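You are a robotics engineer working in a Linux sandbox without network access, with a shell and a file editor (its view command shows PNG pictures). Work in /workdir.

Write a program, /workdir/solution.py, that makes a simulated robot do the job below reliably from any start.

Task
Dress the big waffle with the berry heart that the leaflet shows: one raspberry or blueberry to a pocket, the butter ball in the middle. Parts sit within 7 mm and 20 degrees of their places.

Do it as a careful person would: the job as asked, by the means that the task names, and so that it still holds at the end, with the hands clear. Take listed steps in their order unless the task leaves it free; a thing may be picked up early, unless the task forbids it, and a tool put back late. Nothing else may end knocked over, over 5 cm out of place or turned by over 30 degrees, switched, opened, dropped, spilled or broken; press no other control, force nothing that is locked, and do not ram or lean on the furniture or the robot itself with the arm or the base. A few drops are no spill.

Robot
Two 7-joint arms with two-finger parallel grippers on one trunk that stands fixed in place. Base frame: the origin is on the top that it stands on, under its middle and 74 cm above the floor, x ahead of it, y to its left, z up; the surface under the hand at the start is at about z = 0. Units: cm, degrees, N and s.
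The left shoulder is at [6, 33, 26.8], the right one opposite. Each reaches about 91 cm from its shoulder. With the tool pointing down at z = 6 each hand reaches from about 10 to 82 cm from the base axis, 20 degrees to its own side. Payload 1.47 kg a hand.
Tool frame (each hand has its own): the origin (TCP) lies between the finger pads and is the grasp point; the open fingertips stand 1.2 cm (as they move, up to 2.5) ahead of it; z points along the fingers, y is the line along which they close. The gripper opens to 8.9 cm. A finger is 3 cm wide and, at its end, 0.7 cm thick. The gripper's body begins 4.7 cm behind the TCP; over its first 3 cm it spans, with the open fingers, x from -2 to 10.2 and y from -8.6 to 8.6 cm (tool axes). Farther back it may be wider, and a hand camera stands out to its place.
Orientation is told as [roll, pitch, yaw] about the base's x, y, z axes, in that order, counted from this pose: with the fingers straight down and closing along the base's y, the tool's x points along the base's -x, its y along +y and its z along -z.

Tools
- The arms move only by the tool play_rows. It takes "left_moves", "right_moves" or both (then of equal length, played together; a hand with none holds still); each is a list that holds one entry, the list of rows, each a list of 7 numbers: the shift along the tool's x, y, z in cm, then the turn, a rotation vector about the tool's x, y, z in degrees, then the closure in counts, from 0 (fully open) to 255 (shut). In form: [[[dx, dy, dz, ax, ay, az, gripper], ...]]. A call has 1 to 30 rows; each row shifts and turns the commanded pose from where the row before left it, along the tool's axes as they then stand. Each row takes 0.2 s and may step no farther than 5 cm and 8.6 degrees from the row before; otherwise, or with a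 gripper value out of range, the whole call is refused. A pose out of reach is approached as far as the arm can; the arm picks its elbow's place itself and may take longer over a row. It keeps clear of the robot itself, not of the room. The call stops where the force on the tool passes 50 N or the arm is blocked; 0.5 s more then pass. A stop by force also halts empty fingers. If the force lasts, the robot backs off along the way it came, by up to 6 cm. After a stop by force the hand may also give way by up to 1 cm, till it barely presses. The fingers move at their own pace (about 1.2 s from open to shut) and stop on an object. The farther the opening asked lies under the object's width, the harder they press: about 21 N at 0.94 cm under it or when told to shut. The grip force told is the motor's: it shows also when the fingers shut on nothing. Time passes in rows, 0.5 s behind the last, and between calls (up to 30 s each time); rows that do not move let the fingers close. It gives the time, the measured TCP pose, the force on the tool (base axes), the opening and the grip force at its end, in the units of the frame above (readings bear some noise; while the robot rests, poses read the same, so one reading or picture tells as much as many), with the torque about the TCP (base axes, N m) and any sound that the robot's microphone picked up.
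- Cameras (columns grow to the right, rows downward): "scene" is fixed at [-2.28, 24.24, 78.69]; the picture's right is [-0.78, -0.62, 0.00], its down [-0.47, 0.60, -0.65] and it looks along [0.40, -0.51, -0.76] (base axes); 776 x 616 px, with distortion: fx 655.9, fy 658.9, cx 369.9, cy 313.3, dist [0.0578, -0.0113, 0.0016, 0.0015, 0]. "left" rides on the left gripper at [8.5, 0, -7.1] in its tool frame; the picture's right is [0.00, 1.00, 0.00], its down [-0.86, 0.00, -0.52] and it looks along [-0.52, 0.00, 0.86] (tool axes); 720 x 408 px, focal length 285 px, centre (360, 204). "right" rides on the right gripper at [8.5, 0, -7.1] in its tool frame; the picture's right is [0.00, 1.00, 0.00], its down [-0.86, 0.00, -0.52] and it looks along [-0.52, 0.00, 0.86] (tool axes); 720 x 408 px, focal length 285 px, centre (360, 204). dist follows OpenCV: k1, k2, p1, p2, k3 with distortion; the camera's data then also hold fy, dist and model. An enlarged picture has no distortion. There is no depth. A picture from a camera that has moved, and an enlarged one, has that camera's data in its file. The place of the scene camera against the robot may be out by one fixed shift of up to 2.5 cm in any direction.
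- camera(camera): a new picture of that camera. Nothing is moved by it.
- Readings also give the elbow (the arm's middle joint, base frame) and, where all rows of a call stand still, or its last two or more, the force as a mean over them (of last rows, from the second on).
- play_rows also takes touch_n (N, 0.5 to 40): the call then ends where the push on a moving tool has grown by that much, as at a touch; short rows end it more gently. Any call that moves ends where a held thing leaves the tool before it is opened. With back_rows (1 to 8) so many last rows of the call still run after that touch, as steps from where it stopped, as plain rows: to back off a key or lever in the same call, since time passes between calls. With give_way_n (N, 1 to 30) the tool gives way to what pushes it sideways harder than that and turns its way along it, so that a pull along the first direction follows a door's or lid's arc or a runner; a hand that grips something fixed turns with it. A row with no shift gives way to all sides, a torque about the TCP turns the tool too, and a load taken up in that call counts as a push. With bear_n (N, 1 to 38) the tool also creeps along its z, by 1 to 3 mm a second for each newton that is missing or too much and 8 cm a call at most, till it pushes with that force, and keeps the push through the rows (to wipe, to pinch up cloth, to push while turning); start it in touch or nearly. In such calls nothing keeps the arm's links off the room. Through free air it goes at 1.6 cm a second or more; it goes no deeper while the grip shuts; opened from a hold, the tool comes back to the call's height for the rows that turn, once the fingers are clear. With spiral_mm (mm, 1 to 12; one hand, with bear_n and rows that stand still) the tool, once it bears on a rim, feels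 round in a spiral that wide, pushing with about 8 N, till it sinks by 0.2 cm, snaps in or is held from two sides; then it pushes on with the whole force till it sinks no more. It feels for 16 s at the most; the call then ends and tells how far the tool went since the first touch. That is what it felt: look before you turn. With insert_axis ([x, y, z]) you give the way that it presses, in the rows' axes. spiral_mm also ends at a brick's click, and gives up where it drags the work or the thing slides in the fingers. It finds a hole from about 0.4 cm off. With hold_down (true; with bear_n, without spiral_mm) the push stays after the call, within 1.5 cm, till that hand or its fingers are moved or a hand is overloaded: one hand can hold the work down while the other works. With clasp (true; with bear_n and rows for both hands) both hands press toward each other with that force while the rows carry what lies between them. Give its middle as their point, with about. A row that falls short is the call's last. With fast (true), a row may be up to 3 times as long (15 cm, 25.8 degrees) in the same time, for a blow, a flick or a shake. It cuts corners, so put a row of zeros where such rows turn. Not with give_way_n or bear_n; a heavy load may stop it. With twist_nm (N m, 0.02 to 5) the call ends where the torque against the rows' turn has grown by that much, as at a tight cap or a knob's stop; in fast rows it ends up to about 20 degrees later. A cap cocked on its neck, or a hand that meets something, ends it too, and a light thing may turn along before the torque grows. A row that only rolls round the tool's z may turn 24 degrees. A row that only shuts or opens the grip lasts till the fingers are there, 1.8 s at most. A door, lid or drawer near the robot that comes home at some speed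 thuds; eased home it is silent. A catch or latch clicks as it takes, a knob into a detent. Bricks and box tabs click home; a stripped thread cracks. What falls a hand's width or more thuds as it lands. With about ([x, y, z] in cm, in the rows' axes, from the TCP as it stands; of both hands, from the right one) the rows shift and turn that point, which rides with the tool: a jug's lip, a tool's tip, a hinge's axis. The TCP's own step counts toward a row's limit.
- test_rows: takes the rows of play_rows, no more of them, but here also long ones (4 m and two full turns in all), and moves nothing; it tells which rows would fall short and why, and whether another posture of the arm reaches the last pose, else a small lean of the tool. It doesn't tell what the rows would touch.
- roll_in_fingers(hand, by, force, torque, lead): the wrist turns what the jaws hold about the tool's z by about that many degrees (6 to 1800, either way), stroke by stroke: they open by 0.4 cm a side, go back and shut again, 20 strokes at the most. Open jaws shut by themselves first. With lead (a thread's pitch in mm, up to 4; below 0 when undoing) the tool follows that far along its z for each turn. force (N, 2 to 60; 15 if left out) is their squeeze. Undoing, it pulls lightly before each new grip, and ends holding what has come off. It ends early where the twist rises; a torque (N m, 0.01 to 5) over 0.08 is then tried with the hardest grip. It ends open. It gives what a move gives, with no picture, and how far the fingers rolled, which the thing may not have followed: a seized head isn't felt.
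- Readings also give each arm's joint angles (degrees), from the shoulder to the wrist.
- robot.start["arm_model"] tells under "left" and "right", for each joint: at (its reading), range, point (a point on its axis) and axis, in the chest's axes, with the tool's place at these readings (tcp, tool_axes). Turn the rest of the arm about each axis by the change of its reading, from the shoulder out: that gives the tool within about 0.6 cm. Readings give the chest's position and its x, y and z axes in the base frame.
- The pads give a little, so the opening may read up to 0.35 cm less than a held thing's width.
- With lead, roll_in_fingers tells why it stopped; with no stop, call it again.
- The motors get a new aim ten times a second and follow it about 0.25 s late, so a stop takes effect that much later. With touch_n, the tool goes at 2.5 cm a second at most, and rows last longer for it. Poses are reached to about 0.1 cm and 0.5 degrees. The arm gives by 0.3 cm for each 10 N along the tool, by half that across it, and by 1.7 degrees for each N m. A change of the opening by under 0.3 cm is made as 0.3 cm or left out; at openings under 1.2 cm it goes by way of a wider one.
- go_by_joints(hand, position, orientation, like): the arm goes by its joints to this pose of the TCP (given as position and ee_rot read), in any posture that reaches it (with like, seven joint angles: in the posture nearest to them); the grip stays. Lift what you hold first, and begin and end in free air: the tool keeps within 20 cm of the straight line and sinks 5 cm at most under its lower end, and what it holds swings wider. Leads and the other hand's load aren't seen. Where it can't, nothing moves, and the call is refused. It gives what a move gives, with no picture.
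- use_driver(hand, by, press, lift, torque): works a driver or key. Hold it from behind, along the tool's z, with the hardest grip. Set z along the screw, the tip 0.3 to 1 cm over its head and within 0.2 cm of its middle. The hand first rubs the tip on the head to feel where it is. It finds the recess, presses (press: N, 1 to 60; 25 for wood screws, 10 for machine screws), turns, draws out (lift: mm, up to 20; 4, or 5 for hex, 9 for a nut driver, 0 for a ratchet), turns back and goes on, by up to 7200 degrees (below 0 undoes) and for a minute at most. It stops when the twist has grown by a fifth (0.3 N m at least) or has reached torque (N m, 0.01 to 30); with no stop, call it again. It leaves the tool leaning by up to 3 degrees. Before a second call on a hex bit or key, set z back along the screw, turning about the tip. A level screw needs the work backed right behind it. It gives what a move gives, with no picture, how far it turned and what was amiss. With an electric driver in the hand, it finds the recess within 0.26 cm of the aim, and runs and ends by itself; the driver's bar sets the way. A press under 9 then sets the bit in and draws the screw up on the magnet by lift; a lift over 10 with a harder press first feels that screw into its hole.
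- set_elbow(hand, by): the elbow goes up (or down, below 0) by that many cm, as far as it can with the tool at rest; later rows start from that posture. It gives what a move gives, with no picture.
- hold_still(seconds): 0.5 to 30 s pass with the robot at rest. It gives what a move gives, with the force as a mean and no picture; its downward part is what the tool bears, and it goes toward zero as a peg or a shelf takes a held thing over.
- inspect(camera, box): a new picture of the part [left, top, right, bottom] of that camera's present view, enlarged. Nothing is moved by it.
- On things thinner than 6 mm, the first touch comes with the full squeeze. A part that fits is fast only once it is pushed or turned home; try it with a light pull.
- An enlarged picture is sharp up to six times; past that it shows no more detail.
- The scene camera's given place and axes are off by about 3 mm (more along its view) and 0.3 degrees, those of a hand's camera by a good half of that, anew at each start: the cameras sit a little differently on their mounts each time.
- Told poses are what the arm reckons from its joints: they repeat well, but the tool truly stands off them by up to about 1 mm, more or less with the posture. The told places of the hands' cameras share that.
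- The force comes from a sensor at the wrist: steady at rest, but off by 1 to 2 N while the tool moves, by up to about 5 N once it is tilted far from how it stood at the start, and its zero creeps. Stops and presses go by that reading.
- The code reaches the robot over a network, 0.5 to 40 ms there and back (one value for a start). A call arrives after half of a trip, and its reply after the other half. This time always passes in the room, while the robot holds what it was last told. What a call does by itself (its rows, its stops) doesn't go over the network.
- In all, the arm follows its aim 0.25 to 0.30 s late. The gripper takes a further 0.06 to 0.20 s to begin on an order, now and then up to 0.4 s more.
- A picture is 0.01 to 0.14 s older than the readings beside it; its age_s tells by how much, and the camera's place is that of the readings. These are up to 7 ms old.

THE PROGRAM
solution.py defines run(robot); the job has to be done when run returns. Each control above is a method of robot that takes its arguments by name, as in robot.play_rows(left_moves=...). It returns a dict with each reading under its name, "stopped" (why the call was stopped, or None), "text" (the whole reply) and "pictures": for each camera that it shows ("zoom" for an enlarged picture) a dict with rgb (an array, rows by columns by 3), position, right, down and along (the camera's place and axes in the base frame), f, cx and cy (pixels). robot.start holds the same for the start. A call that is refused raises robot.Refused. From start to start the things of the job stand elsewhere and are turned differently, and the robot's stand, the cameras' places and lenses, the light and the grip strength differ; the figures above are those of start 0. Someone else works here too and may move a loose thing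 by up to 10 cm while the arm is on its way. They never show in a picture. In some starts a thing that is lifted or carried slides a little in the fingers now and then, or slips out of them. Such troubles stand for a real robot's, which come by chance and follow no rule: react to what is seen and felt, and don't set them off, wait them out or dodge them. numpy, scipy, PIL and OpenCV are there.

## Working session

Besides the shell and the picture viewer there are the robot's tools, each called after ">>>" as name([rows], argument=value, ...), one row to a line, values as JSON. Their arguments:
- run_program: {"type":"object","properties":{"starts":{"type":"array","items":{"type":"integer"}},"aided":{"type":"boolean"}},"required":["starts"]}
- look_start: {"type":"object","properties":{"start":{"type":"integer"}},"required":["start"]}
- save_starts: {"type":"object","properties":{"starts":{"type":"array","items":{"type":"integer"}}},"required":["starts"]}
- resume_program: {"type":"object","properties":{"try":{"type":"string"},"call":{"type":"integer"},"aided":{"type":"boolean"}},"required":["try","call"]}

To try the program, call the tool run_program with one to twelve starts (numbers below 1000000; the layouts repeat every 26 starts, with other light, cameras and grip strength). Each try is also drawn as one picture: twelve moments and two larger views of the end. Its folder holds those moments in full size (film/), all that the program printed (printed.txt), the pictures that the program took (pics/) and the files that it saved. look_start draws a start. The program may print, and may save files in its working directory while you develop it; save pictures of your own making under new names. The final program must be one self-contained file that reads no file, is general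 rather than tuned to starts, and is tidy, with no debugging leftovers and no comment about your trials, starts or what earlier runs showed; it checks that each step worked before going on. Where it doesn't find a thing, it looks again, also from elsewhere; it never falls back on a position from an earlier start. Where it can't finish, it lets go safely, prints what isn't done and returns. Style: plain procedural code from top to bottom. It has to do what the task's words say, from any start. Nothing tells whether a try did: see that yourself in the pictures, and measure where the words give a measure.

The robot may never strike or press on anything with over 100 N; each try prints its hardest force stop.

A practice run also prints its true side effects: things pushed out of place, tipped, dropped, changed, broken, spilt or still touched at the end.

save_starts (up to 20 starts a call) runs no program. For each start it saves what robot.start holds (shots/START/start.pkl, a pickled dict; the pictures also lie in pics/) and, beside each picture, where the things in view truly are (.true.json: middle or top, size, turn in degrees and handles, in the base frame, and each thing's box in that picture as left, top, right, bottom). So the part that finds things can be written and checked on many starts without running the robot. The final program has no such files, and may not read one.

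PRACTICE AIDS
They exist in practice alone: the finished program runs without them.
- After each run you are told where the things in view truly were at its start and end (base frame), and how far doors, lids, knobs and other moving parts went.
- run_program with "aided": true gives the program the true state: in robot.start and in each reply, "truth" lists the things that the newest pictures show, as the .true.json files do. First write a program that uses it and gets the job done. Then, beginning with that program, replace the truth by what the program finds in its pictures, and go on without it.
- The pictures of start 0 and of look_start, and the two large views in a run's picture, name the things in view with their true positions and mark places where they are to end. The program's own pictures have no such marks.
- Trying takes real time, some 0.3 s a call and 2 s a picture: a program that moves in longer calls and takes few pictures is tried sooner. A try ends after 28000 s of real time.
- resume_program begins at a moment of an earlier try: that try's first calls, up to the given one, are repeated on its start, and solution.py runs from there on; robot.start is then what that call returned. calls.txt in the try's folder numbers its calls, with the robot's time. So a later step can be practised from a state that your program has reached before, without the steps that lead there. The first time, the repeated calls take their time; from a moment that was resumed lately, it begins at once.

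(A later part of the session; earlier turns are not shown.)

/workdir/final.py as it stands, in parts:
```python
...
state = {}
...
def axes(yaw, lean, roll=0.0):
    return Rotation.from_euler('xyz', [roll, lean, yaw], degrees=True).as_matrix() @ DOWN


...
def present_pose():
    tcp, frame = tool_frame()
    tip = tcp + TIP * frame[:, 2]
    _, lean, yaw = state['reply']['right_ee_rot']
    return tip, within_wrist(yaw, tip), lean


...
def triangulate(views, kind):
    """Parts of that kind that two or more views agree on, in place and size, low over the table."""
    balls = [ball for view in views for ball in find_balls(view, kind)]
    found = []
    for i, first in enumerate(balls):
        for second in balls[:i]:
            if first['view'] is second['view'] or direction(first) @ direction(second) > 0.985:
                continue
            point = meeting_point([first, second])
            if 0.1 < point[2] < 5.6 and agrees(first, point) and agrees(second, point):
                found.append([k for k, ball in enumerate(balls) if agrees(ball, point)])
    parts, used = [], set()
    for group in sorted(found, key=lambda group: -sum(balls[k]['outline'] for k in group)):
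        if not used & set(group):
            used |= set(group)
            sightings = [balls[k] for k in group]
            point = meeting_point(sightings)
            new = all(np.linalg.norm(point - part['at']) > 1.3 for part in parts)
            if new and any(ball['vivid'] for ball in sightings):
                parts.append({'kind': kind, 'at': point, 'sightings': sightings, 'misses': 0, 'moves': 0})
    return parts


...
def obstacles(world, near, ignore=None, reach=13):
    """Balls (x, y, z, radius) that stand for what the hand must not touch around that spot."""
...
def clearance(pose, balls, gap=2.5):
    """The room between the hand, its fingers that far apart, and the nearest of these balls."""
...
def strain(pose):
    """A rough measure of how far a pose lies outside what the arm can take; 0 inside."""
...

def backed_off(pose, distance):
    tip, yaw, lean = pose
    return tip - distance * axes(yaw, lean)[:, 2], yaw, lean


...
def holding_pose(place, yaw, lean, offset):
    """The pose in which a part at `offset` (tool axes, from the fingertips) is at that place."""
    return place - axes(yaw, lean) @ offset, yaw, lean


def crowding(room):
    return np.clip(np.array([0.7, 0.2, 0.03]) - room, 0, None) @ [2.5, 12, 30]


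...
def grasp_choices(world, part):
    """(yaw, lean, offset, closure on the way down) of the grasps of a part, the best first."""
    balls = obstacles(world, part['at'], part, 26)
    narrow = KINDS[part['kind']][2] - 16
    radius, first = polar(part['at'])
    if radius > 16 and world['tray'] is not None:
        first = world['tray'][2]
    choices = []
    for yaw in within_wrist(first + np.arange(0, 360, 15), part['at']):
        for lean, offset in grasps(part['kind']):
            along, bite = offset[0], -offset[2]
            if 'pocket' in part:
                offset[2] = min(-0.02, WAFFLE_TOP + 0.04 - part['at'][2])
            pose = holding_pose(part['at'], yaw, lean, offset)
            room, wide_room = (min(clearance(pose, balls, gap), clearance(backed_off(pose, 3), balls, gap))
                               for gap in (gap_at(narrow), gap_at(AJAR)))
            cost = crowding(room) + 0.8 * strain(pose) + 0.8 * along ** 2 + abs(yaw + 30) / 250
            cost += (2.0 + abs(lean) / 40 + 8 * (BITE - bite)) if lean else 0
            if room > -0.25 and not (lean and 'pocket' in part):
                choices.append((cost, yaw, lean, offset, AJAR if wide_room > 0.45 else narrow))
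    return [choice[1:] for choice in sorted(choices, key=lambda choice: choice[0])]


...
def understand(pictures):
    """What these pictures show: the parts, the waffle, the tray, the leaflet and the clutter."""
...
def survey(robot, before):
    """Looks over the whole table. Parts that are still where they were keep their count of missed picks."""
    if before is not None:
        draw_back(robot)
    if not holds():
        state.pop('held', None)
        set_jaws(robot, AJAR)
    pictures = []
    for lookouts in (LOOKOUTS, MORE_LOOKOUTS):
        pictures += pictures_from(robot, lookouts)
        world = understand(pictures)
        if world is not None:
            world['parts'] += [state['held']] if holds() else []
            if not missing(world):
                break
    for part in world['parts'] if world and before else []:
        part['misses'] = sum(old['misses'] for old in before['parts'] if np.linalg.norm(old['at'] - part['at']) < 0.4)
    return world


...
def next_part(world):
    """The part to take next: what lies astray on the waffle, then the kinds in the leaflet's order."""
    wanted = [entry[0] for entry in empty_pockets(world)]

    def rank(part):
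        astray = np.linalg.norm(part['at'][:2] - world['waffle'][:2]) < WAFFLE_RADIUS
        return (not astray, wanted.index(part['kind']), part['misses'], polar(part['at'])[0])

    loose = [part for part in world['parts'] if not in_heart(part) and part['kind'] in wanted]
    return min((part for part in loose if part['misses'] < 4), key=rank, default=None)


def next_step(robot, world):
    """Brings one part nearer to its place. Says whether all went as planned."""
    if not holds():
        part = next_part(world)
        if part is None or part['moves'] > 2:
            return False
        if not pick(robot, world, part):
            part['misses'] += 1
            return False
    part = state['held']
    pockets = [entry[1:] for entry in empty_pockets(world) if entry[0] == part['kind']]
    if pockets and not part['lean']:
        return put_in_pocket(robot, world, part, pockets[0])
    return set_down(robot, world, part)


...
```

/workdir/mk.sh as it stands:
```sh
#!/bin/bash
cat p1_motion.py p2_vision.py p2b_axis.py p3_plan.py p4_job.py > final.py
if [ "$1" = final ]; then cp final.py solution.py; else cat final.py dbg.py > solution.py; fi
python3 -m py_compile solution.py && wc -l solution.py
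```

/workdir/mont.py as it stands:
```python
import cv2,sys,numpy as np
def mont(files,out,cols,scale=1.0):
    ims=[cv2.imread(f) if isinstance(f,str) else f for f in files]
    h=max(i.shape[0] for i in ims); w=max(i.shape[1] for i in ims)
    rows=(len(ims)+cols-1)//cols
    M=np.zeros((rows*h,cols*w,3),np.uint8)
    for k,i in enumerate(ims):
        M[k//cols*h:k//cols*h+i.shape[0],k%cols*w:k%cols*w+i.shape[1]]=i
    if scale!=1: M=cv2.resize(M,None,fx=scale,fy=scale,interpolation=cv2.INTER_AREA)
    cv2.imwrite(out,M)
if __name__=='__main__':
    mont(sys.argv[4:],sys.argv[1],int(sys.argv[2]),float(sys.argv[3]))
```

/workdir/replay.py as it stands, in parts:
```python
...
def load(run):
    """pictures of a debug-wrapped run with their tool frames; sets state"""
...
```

View /workdir/v/m1.png

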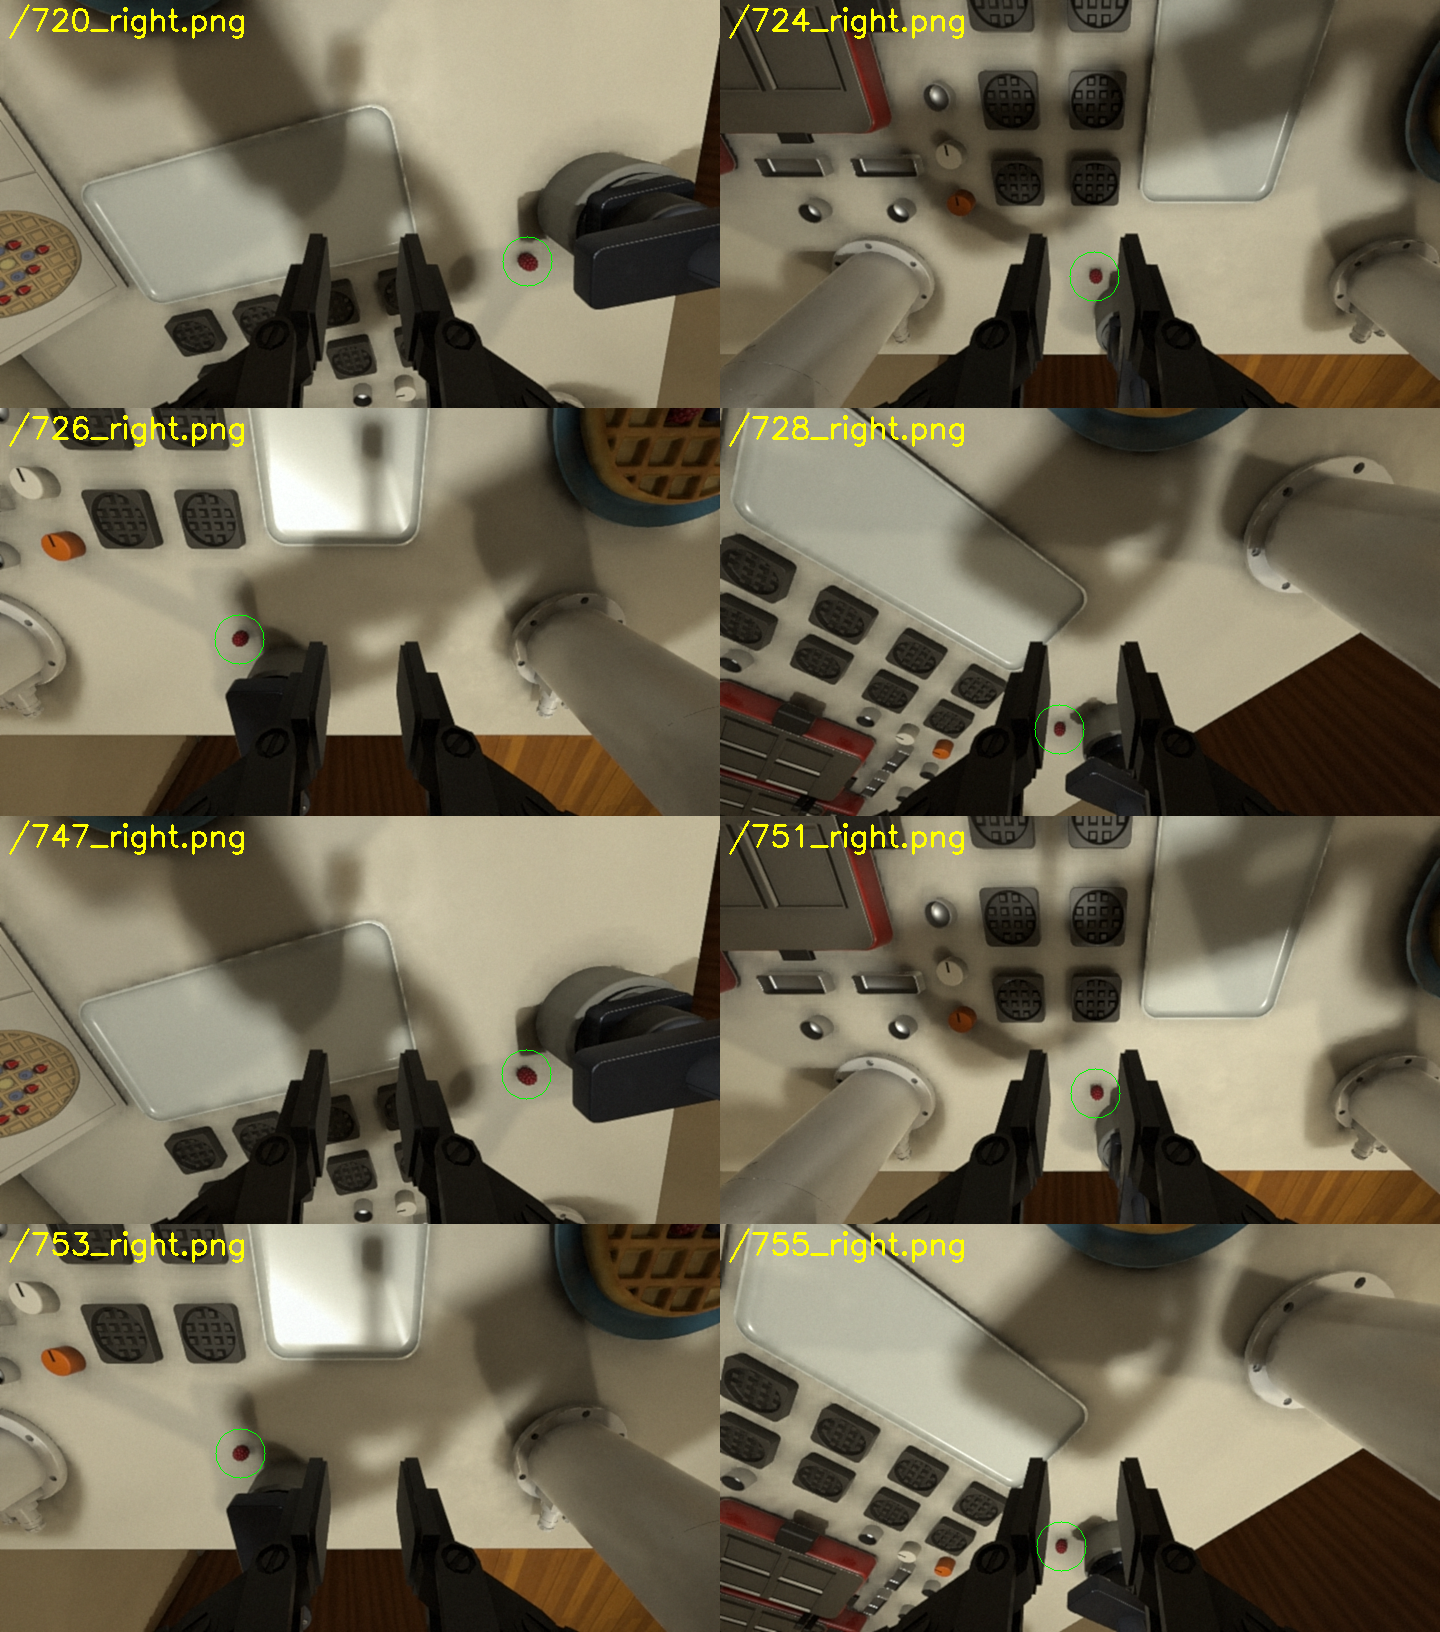

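```bash
cd /workdir; python3 - <<'E'
L=[l.split() for l in open('runs/068_start287/calls.txt') if l.strip() and l.split()[0].isdigit()]
s=''.join({'camera':'c','play_rows':'p','test_rows':'t','inspect':'i','go_by_joints':'j'}.get(l[-1],'?') for l in L)
for i in range(0,len(s),100): print(L[i][0],L[i][1],s[i:i+100])
E
head -5 runs/068_start287/calls.txt; ls -d runs/*start209 runs/*start1 runs/*start27 runs/*start53 2>/dev/null; grep -n "PICK\|SET\|creep" runs/*start209/log.txt | tail -20
```

```text
1 4.0 pjjjjjjjppcpcpcpcpcpcpcpcpcttpctpppppptpcipppppcttpctpppppptpcipppppcttpctpppppptpcipppppcttpctppppp
101 133.1 ptpcipppppcttpctpppppptpcipppppcttpctpppppptpcipppppcttpctpppppptppppppcttpctppptpctppptpctppppppppp
201 257.5 pjtpcipppppcttpctpppppptpcipppppcttpctpppppptpcipppppcttpctpppppptpcipppppcttpctpppppptpcipppppcttpc
301 374.4 ppppjjppcpcpcpcpcpcpcpcpcttpctpppppptpcipppppcttpctpppppptpcipppppcttpctpppppptpcipppppcttpctppppppt
401 498.5 pcipppppcttpcppppjjppcpcpcpcpcpcpcpcpcttpcppppjjppcpcpcpcpcpcpcpcpcttpcppppjppcpcpcpcpcpcpcpcpcppppj
501 619.1 jjppcpcpcpcpcpcpcpcpcppppjjjppcpcpcpcpcpcpcpcpcppppjjjppcpcpcpcpcpcpcpcpcppppjjjppcpcpcpcpcpcpcpcpcp
601 740.6 pppjjjppcpcpcpcpcpcpcpcpcppppjjjppcpcpcpcpcpcpcpcpcppppjjjppcpcpcpcpcpcpcpcpcppppjjjppcpcpcpcpcpcpcp
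701 861.3 cpc
1 4.0 s play_rows
2 5.7 s go_by_joints
3 7.5 s go_by_joints
4 9.1 s go_by_joints
5 10.7 s go_by_joints
runs/002_start1
runs/015_start27
runs/032_start1
runs/033_start1
runs/039_start27
runs/041_start27
runs/049_start209
101:t=406 PICK raspberry [ 34.13 -19.79   1.  ] -> True [ 0.06  0.   -0.26] gf 2.8 open 1.75 tests 69
103:   creep 0.03  [ 33.49 -30.3    3.38] yaw 90 lean 0 err [ 0.02 -0.03  0.01] F [0.1, 0.0, 0.8]
107:   creep 0.08  [26.15 -6.03  1.18] yaw -30 lean 0 err [ 0.08 -0.   -0.03] F [0.4, -0.3, 1.0]
109:t=434 PICK raspberry [26.15 -6.03  1.4 ] -> True [ 0.09 -0.   -0.16] gf 1.9 open 1.73 tests 72
111:   creep 0.07  [ 33.56 -41.41   3.38] yaw -89 lean 0 err [ 0.07 -0.02 -0.02] F [-0.1, 0.0, 0.5]
115:   creep 0.11  [6.45 5.   0.78] yaw 0 lean 0 err [ 0.07 -0.05 -0.06] F [0.2, 0.0, 0.7]
117:t=460 PICK raspberry [6.45 5.   1.  ] -> True [ 0.06  0.   -0.17] gf 3.1 open 1.73 tests 75
119:   creep 0.13  [ 30.93 -30.5    3.38] yaw 0 lean 0 err [ 0.02 -0.07 -0.1 ] F [0.1, -0.3, 0.7]
123:   creep 0.11  [ 45.84 -22.24   0.78] yaw -14 lean 0 err [ 0.07 -0.02 -0.08] F [-0.1, -0.5, 0.4]
125:t=485 PICK raspberry [ 46.42 -22.39   1.  ] -> True [-0.51  0.   -0.26] gf 2.4 open 1.73 tests 78
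127:   creep 0.05  [ 30.43 -41.28   3.38] yaw 0 lean 0 err [ 0.02  0.05 -0.01] F [0.0, -0.4, 0.7]
131:   creep 0.09  [ 46.21 -18.4    0.78] yaw -15 lean 0 err [-0.03 -0.05  0.07] F [0.1, -0.5, 0.8]
133:t=508 PICK raspberry [ 46.21 -18.4    1.  ] -> True [-0.02  0.   -0.13] gf 3.0 open 1.73 tests 81
135:   creep 0.05  [ 28.21 -33.17   3.38] yaw 0 lean 0 err [0.   0.05 0.03] F [0.3, -0.5, 0.6]
139:   creep 0.06  [45.95 -9.79  1.18] yaw 0 lean 0 err [-0.02 -0.04  0.03] F [0.3, -0.2, 0.6]
141:t=532 PICK raspberry [46.95 -9.78  1.4 ] -> True [-1.04  0.   -0.18] gf 3.4 open 1.75 tests 84
143:   creep 0.02  [ 27.17 -38.59   3.38] yaw 0 lean 0 err [-0.01 -0.01  0.01] F [0.2, -0.1, 0.5]
147:   creep 0.06  [45.68 -5.88  1.18] yaw 0 lean 0 err [-0.01  0.06  0.  ] F [0.4, -0.2, 0.7]
149:t=557 PICK raspberry [46.28 -5.88  1.4 ] -> True [-0.57 -0.   -0.15] gf 2.0 open 1.73 tests 87
151:   creep 0.08  [ 25.02 -35.89   3.38] yaw 0 lean 0 err [-0.03  0.02  0.07] F [-0.3, -0.1, 1.0]
```

```bash
cd /workdir; python3 - <<'E'
import glob,json,cv2,re,numpy as np
from mont import mont
L=[l.split() for l in open('runs/068_start287/calls.txt') if l.strip() and l.split()[0].isdigit()]
s=''.join({'camera':'c','play_rows':'p','test_rows':'t','inspect':'i','go_by_joints':'j'}.get(l[-1],'?') for l in L)
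F=sorted(glob.glob('runs/068_start287/pics/*_right.png'),key=lambda f:int(f.split('/')[-1].split('_')[0]))[1:]
C=[i for i,c in enumerate(s) if c=='c']; f=dict(zip(C,F)); assert len(C)==len(F)
ims=[];P=np.array([6.6,5.0,1.0])
for m in re.finditer('ttpcppppj',s):
    i=m.start()+3
    c=json.load(open(f[i][:-4]+'.json'))
    l=(P-c['position'])@np.array([c['right'],c['down'],c['along']]).T
    uv=np.array([c['cx'],c['cy']])+c['f']*l[:2]/l[2]
    print(L[i],f[i],c['position'],uv)
    im=cv2.imread(f[i]); cv2.circle(im,tuple(uv.astype(int).tolist()),35,(0,255,0),1); ims.append(im)
mont(ims,'v/m1.png',2,1.0)
E
```

```text
['300', '373.4', 's', 'camera'] runs/068_start287/pics/338_right.png [4.91, -3.13, 17.38] [366.89114634 183.49810069]
['413', '511.8', 's', 'camera'] runs/068_start287/pics/457_right.png [4.46, -3.37, 17.23] [358.40991891 188.52312368]
['442', '546.8', 's', 'camera'] runs/068_start287/pics/487_right.png [4.8, -3.44, 17.21] [364.71631285 189.42914334]
['471', '581.9', 's', 'camera'] runs/068_start287/pics/517_right.png [4.66, -3.39, 17.22] [361.89088614 187.74713083]
```

View /workdir/v/m1.png

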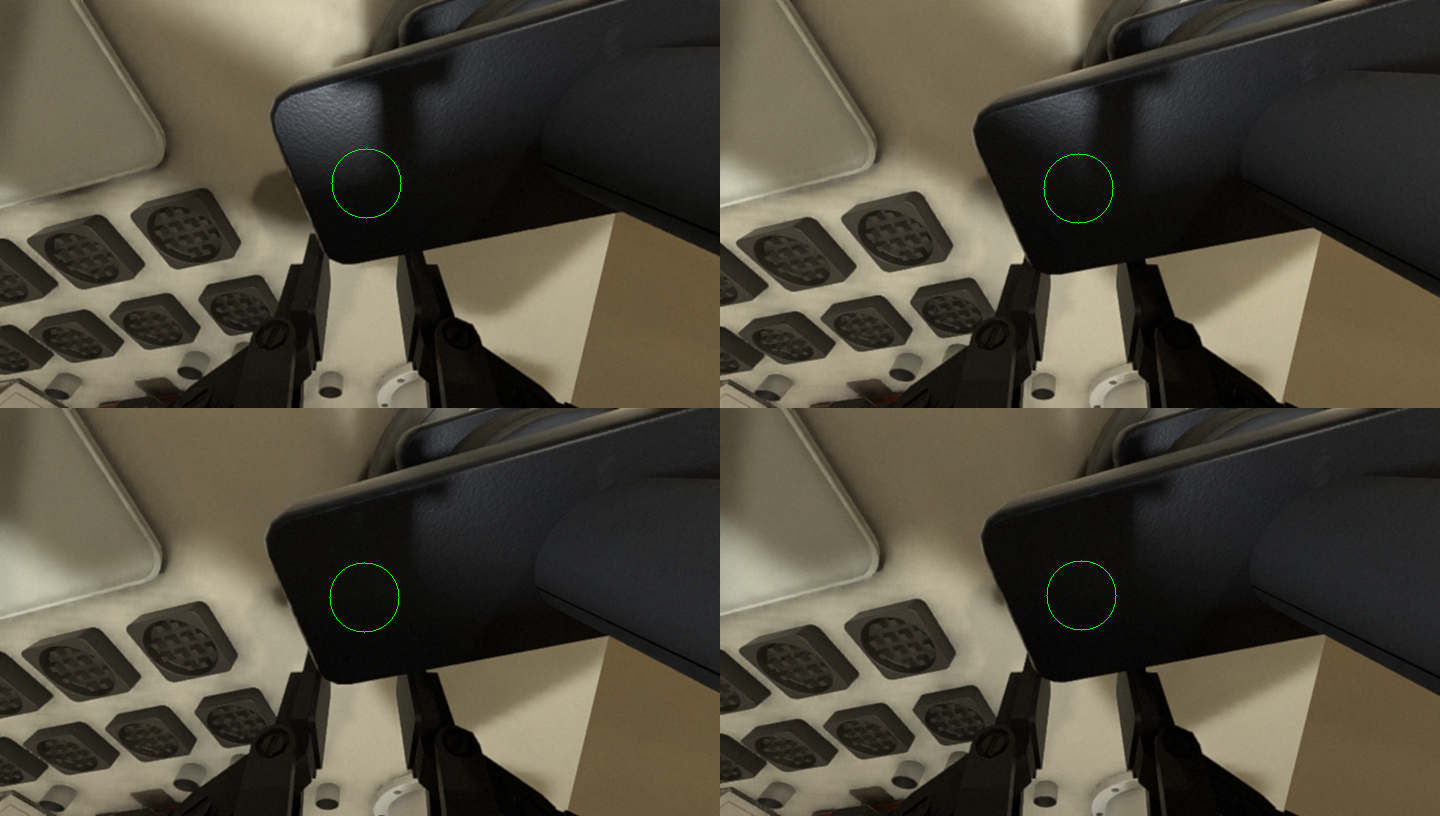

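```bash
cd /workdir; cat > replay2.py <<'E'
"""Loads runs of the plain final file: the tool's frame is got from the told camera."""
import numpy as np, json, glob, re
from PIL import Image
from final import *
np.set_printoptions(suppress=True, precision=2, linewidth=220)
_c=json.load(open('start0/pics/000_right.json'))
def calls(run):
    L=[l.split() for l in open(run+'/calls.txt') if l.strip() and l.split()[0].isdigit()]
    s=''.join({'camera':'c','play_rows':'p','test_rows':'t','inspect':'i','go_by_joints':'j'}.get(l[-1],'?') for l in L)
    F=sorted(glob.glob(run+'/pics/*_right.png'),key=lambda f:int(f.split('/')[-1].split('_')[0]))[1:]
    C=[i for i,c in enumerate(s) if c=='c']; assert len(C)==len(F)
    return L,s,dict(zip(C,F))
A=np.array([[0,1,0],[-0.857,0,-0.515],[-0.515,0,0.857]]); A/=np.linalg.norm(A,axis=1,keepdims=True)
def pic(f):
    c=json.load(open(f[:-4]+'.json'))
    p={k:np.array(v) if isinstance(v,list) else v for k,v in c.items()}
    W=np.array([p['right'],p['down'],p['along']]).T
    frame=W@A
    u,_,vt=np.linalg.svd(frame); frame=u@vt
    p['tool']=(p['position']-frame@np.array([8.5,0,-7.1]),frame); p['rgb']=np.array(Image.open(f).convert('RGB')); p['file']=f
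    return p
def surveys(run):
    L,s,f=calls(run)
    return [[f[i] for i in range(m.start(),m.end()) if s[i]=='c'] for m in re.finditer(r'(?:p{1,3}c){9,}',s)]
E
cat > t31.py <<'E'
from replay2 import *
S=surveys('runs/068_start287'); print([len(s) for s in S])
state.update(mount=np.zeros(6))
for k in (0,2,3):
    w=understand([pic(f) for f in S[k]])
    p=min(w['parts'],key=lambda p:np.linalg.norm(p['at']-[6.6,5,1]))
    print(len(w['parts']),p['at'],len(p['sightings']),w['tray'])
    c=w['clutter']; print(c[np.linalg.norm(c[:,:2]-p['at'][:2],axis=1)<6])
    balls=obstacles(w,p['at'],p,26)
    for ch in grasp_choices(w,p)[:8]:
        pose=holding_pose(p['at'],*ch[:3]); print('  ',ch,round(strain(pose),2),round(clearance(pose,balls),2))
    for yaw in (-45,-30,-15,0,15):
        pose=holding_pose(p['at'],yaw,0,np.array([0,0,-.22])); print('  y',yaw,round(strain(pose),2),round(clearance(pose,balls),2))
E
python3 t31.py
```

```text
[9, 9, 9, 9, 9, 9, 9, 9, 9, 9, 9, 9, 9]
16 [6.8  4.97 1.  ] 2 [33.  -7.   0.5]
[]
   (np.float64(75.5), 0, array([ 0.  ,  0.  , -0.22]), 170) 0.63 5.7
   (np.float64(-14.5), 0, array([ 0.6 ,  0.  , -0.22]), 170) 0.87 6.26
   (np.float64(0.5), 0, array([ 0.  ,  0.  , -0.22]), 170) 1.16 6.17
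   (np.float64(180.5), 0, array([-0.6 ,  0.  , -0.22]), 170) 0.09 5.99
   (np.float64(195.5), 0, array([-0.6 ,  0.  , -0.22]), 170) 0.02 6.28
   (np.float64(-14.5), 0, array([ 0.  ,  0.  , -0.22]), 170) 1.45 6.64
   (np.float64(210.5), 0, array([-0.6 ,  0.  , -0.22]), 170) 0 6.33
   (np.float64(-14.5), 0, array([ 1.  ,  0.  , -0.22]), 170) 0.49 6.03
  y -45 5.41 6.16
  y -30 2.76 6.97
  y -15 1.5 6.67
  y 0 1.09 6.17
  y 15 3.28 6.32
16 [6.88 4.91 1.  ] 2 [33.  -7.   0.5]
[]
   (np.float64(75.5), 0, array([ 0.  ,  0.  , -0.22]), 170) 0.55 5.64
   (np.float64(-14.5), 0, array([ 0.6 ,  0.  , -0.22]), 170) 0.79 7.52
   (np.float64(0.5), 0, array([ 0.  ,  0.  , -0.22]), 170) 1.26 8.71
   (np.float64(-14.5), 0, array([ 0.  ,  0.  , -0.22]), 170) 1.37 7.98
   (np.float64(180.5), 0, array([-0.6 ,  0.  , -0.22]), 170) 0.05 6.28
   (np.float64(-14.5), 0, array([ 1.  ,  0.  , -0.22]), 170) 0.4 7.19
   (np.float64(195.5), 0, array([-0.6 ,  0.  , -0.22]), 170) 0 6.28
   (np.float64(0.5), 0, array([-0.6 ,  0.  , -0.22]), 170) 1.03 9.31
  y -45 5.35 6.1
  y -30 2.67 6.9
  y -15 1.42 7.95
  y 0 1.18 8.72
  y 15 3.38 8.14
16 [6.77 4.98 1.  ] 2 [33.  -7.   0.5]
[]
   (np.float64(75.5), 0, array([ 0.  ,  0.  , -0.22]), 170) 0.65 5.72
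   (np.float64(0.5), 0, array([ 0.  ,  0.  , -0.22]), 170) 1.13 8.81
   (np.float64(-14.500000000000028), 0, array([ 0.6 ,  0.  , -0.22]), 170) 0.9 7.59
   (np.float64(180.5), 0, array([-0.6 ,  0.  , -0.22]), 170) 0.1 6.28
   (np.float64(195.5), 0, array([-0.6 ,  0.  , -0.22]), 170) 0.03 6.28
   (np.float64(-14.500000000000028), 0, array([ 0.  ,  0.  , -0.22]), 170) 1.48 8.06
   (np.float64(210.49999999999997), 0, array([-0.6 ,  0.  , -0.22]), 170) 0 6.34
   (np.float64(0.5), 0, array([-0.6 ,  0.  , -0.22]), 170) 1.07 9.41
  y -45 5.43 6.18
  y -30 2.78 7.0
  y -15 1.52 8.03
  y 0 1.06 8.83
  y 15 3.25 8.24
```

```bash
cd /workdir; python3 - <<'E'
from replay2 import *
import cv2
from mont import mont
R='runs/068_start287/pics/%s_right.png'
def ray(n,uv):
    p=pic(R%n); d=p['right']*(uv[0]-360)/p['f']+p['down']*(uv[1]-204)/p['f']+p['along']
    return p['position'],d/np.linalg.norm(d)
def tri(*rs):
    A=[np.eye(3)-np.outer(d,d) for o,d in rs]
    x=np.linalg.solve(sum(A),sum(a@o for a,(o,d) in zip(A,rs)))
    return x,[round(float(np.linalg.norm(a@(x-o))),2) for a,(o,d) in zip(A,rs)]
print(tri(ray(338,(274,105)),ray(747,(577,238))))
print(tri(ray(338,(333,265)),ray(747,(582,308))))
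ims=[]
for n,b in ((747,(480,120,720,340)),(753,(180,180,420,400)),(755,(290,188,530,408))):
    im=cv2.imread(R%n)[b[1]:b[3],b[0]:b[2]]; im=(255*(im/255.)**0.55).astype(np.uint8)
    ims.append(cv2.resize(im,None,fx=2.5,fy=2.5,interpolation=cv2.INTER_CUBIC))
ims.append(cv2.imread('runs/068_start287/pics/000_scene.png'))
mont(ims,'v/m1.png',2,0.9)
E
```

```text
(array([ 7.42, -2.3 ,  9.53]), [0.21, 0.21])
(array([ 7.48,  3.06, 10.27]), [0.0, 0.0])
```

View /workdir/v/m1.png

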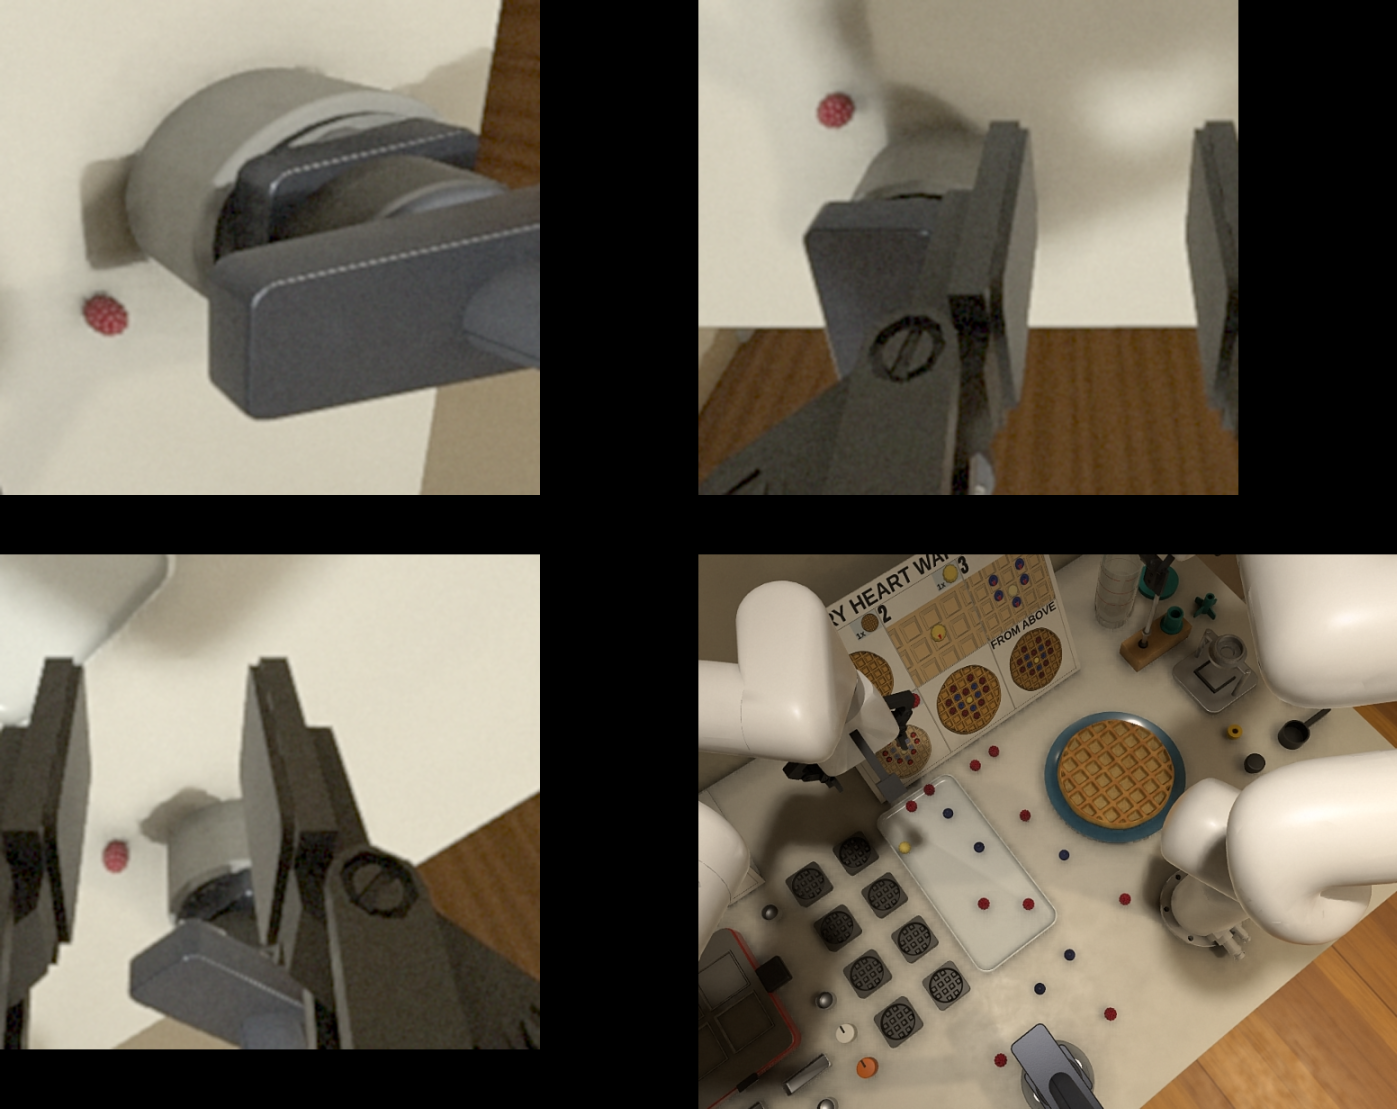

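```bash
cd /workdir; ls shots | tr '\n' ' '; ls shots/1 shots/1/pics 2>/dev/null; python3 - <<'E'
import glob,json,numpy as np
seen={}
for d in sorted(glob.glob('shots/*'),key=lambda d:int(d.split('/')[-1])):
    n=int(d.split('/')[-1])
    T={}
    for f in glob.glob(d+'/**/*.true.json',recursive=True):
        J=json.load(open(f))
        J=J if isinstance(J,list) else J.get('things',J)
        for t in J:
            if t['name'] in ('raspberry','blueberry','butter ball'):
                c=t.get('centre') or t.get('middle')
                if np.hypot(c[0]-3,c[1])<16: T[tuple(c)]=t['name']
    print(n,n%26,[(k[:2],v[:4]) for k,v in T.items()])
E
```

```text
0 1 10 11 12 13 14 15 16 17 18 19 2 20 21 22 23 24 25 3 4 5 6 7 8 9 shots/1:
pics
start.pkl

shots/1/pics:
000_left.json
000_left.png
000_left.true.json
000_right.json
000_right.png
000_right.true.json
000_scene.json
000_scene.png
000_scene.true.json
0 0 [((11.4, -0.7), 'blue')]
1 1 [((2.0, -11.6), 'rasp'), ((12.3, -12.0), 'blue'), ((6.6, 5.0), 'rasp')]
2 2 [((8.0, -11.4), 'blue'), ((10.2, -3.5), 'rasp')]
3 3 [((7.4, -8.0), 'rasp'), ((18.7, -0.9), 'blue'), ((4.3, -15.7), 'rasp'), ((9.6, -0.8), 'blue')]
4 4 []
5 5 []
6 6 [((9.9, -10.5), 'blue')]
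7 7 [((11.1, 5.2), 'rasp'), ((15.3, 3.6), 'rasp'), ((10.2, -8.1), 'rasp')]
8 8 [((3.1, -15.6), 'rasp'), ((11.7, -5.4), 'blue')]
9 9 [((10.9, -10.9), 'blue')]
10 10 []
11 11 [((13.2, -3.1), 'rasp')]
12 12 [((11.3, -5.4), 'rasp')]
13 13 [((12.4, 6.2), 'rasp'), ((13.2, 0.8), 'rasp')]
14 14 [((11.5, -3.4), 'rasp')]
15 15 []
16 16 [((11.2, 1.2), 'rasp'), ((14.2, -10.8), 'rasp')]
17 17 [((9.7, 9.3), 'rasp'), ((13.8, 8.4), 'rasp'), ((14.3, 2.4), 'rasp'), ((11.6, -10.5), 'blue')]
18 18 [((15.5, -7.7), 'rasp'), ((8.7, 8.7), 'rasp')]
19 19 []
20 20 []
21 21 [((15.2, -5.7), 'blue')]
22 22 []
23 23 [((4.4, -9.6), 'rasp'), ((13.0, -9.8), 'blue')]
24 24 [((14.9, -1.9), 'rasp')]
25 25 [((6.9, 2.8), 'rasp'), ((15.7, -8.2), 'blue'), ((10.2, -11.4), 'rasp'), ((10.3, -5.5), 'rasp')]
```

```bash
cd /workdir; cp p2_vision.py p3_plan.py p4_job.py bak2/; python3 - <<'E'
import re
def sub(f,a,b):
    s=open(f).read(); assert s.count(a)==1,(f,a,s.count(a)); open(f,'w').write(s.replace(a,b))
sub('p3_plan.py','''def backed_off(pose, distance):''','''def awkward_by_plate(pose):
    """How far the hand, and its camera's line of sight, reach into the plate that juts from the trunk's post."""
    tip, yaw, lean = pose
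    points = [(4.3, 0, -8), (0, 0, 0), (0, 5, -6), (0, -5, -6), (10, 0, -9)]
    x, y, _ = (tip + np.array(points) @ axes(yaw, lean).T).T
    sight, *hand = np.clip(4.7 - np.hypot(x - np.clip(x, 0, 4.8), y), 0, None)
    return sight + 0.5 * max(hand)


def backed_off(pose, distance):''')
sub('p3_plan.py','''            cost = crowding(room) + 0.8 * strain(pose) + 0.8 * along ** 2 + abs(yaw + 30) / 250
''','''            cost = crowding(room) + 0.8 * (strain(pose) + along ** 2) + awkward_by_plate(pose) + abs(yaw + 30) / 250
            cost += sum(1.5 * max(0, np.cos(np.radians(yaw - missed))) ** 2 for missed in part['misses'])
''')
sub('p3_plan.py','''    """(yaw, lean, offset, closure on the way down) of the grasps of a part, the best first."""''',
'''    """(yaw, lean, offset, closure on the way down) of the grasps of a part, the best first.

    Headings near those at which the part was missed before come later."""''')
sub('p2_vision.py',"'misses': 0,","'misses': [],")
sub('p4_job.py','''keep their count of missed picks."""''','''keep their list of missed picks."""''')
sub('p4_job.py','''        part['misses'] = sum(old['misses'] for old in before['parts'] if np.linalg.norm(old['at'] - part['at']) < 0.4)
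''','''        part['misses'] = [yaw for old in before['parts'] if np.linalg.norm(old['at'] - part['at']) < 0.4
                          for yaw in old['misses']]
''')
sub('p4_job.py',"wanted.index(part['kind']), part['misses'], polar","wanted.index(part['kind']), len(part['misses']), polar")
sub('p4_job.py',"if part['misses'] < 4)","if len(part['misses']) < 6)")
sub('p4_job.py',"            part['misses'] += 1\n","            part['misses'].append(present_pose()[1])\n")
E
grep -n "misses" p*_*.py; ./mk.sh final
cat > t32.py <<'E'
from replay2 import *
import final
S=surveys('runs/068_start287')
state.update(mount=np.zeros(6))
w=understand([pic(f) for f in S[0]])
w['parts']=[]; w['tray']=np.array([33,-7,0.]); w['clutter']=np.zeros((0,3))
for xy in [(11.4,-.7),(2,-11.6),(6.6,5),(8,-11.4),(10.2,-3.5),(7.4,-8),(9.6,-.8),(11.1,5.2),(11.7,-5.4),(13.2,.8),(11.2,1.2),(9.7,9.3),(8.7,8.7),(4.4,-9.6),(6.9,2.8),(10.3,-5.5)]:
    p={'kind':'raspberry','at':np.array([*xy,1.0]),'misses':[]}
    out=[]
    for k in range(4):
        ch=grasp_choices(w,p)[0]; pose=holding_pose(p['at'],*ch[:3])
        out.append('y%4.0f l%3.0f a%4.1f s%.1f p%.1f'%(ch[0],ch[1],ch[2][0],strain(pose),awkward_by_plate(pose))); p['misses'].append(ch[0])
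    print(xy,' | '.join(out))
E
python3 t32.py
```

```text
p2_vision.py:159:                parts.append({'kind': kind, 'at': point, 'sightings': sightings, 'misses': [], 'moves': 0})
p2_vision.py:368:    def misses(error):
p2_vision.py:380:    error = least_squares(misses, np.zeros(6), loss='soft_l1').x
p2_vision.py:381:    misses(error)
p3_plan.py:161:            cost += sum(1.5 * max(0, np.cos(np.radians(yaw - missed))) ** 2 for missed in part['misses'])
p4_job.py:105:        part['misses'] = [yaw for old in before['parts'] if np.linalg.norm(old['at'] - part['at']) < 0.4
p4_job.py:106:                          for yaw in old['misses']]
p4_job.py:283:        return (not astray, wanted.index(part['kind']), len(part['misses']), polar(part['at'])[0])
p4_job.py:286:    return min((part for part in loose if len(part['misses']) < 6), key=rank, default=None)
p4_job.py:296:            part['misses'].append(present_pose()[1])
1053 solution.py
(11.4, -0.7) y  45 l  0 a 0.0 s0.0 p0.3 | y 135 l  0 a 0.0 s0.0 p0.0 | y 210 l  0 a 0.0 s0.0 p0.0 | y -45 l  0 a 0.0 s0.9 p0.4
(2, -11.6) y -15 l  0 a 0.0 s0.0 p0.0 | y  75 l  0 a 0.0 s0.0 p0.0 | y 165 l  0 a 0.0 s0.0 p0.0 | y 225 l  0 a 0.0 s0.0 p0.0
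(6.6, 5) y 210 l  0 a-0.6 s0.1 p0.0 | y   0 l  0 a 0.0 s1.0 p1.5 | y 255 l  0 a-0.6 s0.2 p0.0 | y 210 l  0 a-0.6 s0.1 p0.0
(8, -11.4) y -15 l  0 a 0.0 s0.0 p0.0 | y  75 l  0 a 0.0 s0.0 p0.0 | y 165 l  0 a 0.0 s0.0 p0.0 | y 255 l  0 a 0.0 s0.0 p0.0
(10.2, -3.5) y 105 l  0 a 0.0 s0.0 p0.0 | y 180 l  0 a 0.0 s0.0 p0.0 | y  15 l  0 a 0.0 s0.9 p0.2 | y 105 l  0 a 0.0 s0.0 p0.0
(7.4, -8) y  75 l  0 a 0.0 s0.0 p0.0 | y   0 l  0 a 0.0 s0.0 p0.4 | y 165 l  0 a 0.0 s0.0 p0.0 | y 255 l  0 a 0.0 s0.0 p0.0
(9.6, -0.8) y 150 l  0 a 0.0 s0.0 p0.0 | y 210 l  0 a 0.0 s0.0 p0.2 | y  45 l  0 a 0.6 s0.0 p1.2 | y 135 l  0 a 0.0 s0.0 p0.1
(11.1, 5.2) y -15 l  0 a 0.0 s0.0 p0.0 | y  75 l  0 a 0.0 s0.0 p0.0 | y 165 l  0 a 0.0 s0.0 p0.0 | y 255 l  0 a 0.0 s0.0 p0.0
(11.7, -5.4) y  15 l  0 a 0.0 s0.0 p0.0 | y 105 l  0 a 0.0 s0.0 p0.0 | y 195 l  0 a 0.0 s0.0 p0.0 | y 255 l  0 a 0.0 s0.0 p0.1
(13.2, 0.8) y -30 l  0 a 0.0 s0.0 p0.0 | y  60 l  0 a 0.0 s0.0 p0.0 | y 150 l  0 a 0.0 s0.0 p0.0 | y 240 l  0 a 0.0 s0.0 p0.0
(11.2, 1.2) y  60 l  0 a 0.0 s0.0 p0.2 | y -30 l  0 a 0.0 s0.3 p0.4 | y 150 l  0 a 0.0 s0.0 p0.0 | y 225 l  0 a 0.0 s0.0 p0.0
(9.7, 9.3) y -30 l  0 a 0.0 s0.0 p0.0 | y  90 l  0 a 0.0 s0.0 p0.0 | y 180 l  0 a 0.0 s0.0 p0.0 | y   0 l  0 a 0.0 s0.0 p0.0
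(8.7, 8.7) y -30 l  0 a 0.0 s0.0 p0.1 | y 105 l  0 a 0.0 s0.0 p0.0 | y 195 l  0 a 0.0 s0.0 p0.0 | y   0 l  0 a 0.0 s0.0 p0.0
(4.4, -9.6) y -15 l  0 a 0.0 s0.0 p0.0 | y  75 l  0 a 0.0 s0.0 p0.0 | y 165 l  0 a 0.0 s0.0 p0.0 | y 240 l  0 a 0.0 s0.0 p0.0
(6.9, 2.8) y 195 l  0 a-0.6 s1.0 p0.4 | y -30 l  0 a 0.6 s1.8 p1.5 | y 240 l  0 a-0.6 s1.1 p0.3 | y 165 l  0 a-0.6 s1.1 p1.1
(10.3, -5.5) y  15 l  0 a 0.0 s0.0 p0.2 | y 105 l  0 a 0.0 s0.0 p0.0 | y 180 l  0 a 0.0 s0.0 p0.0 | y 255 l  0 a 0.6 s0.0 p0.0
```

```bash
cd /workdir; ./mk.sh
```

```text
1131 solution.py
```

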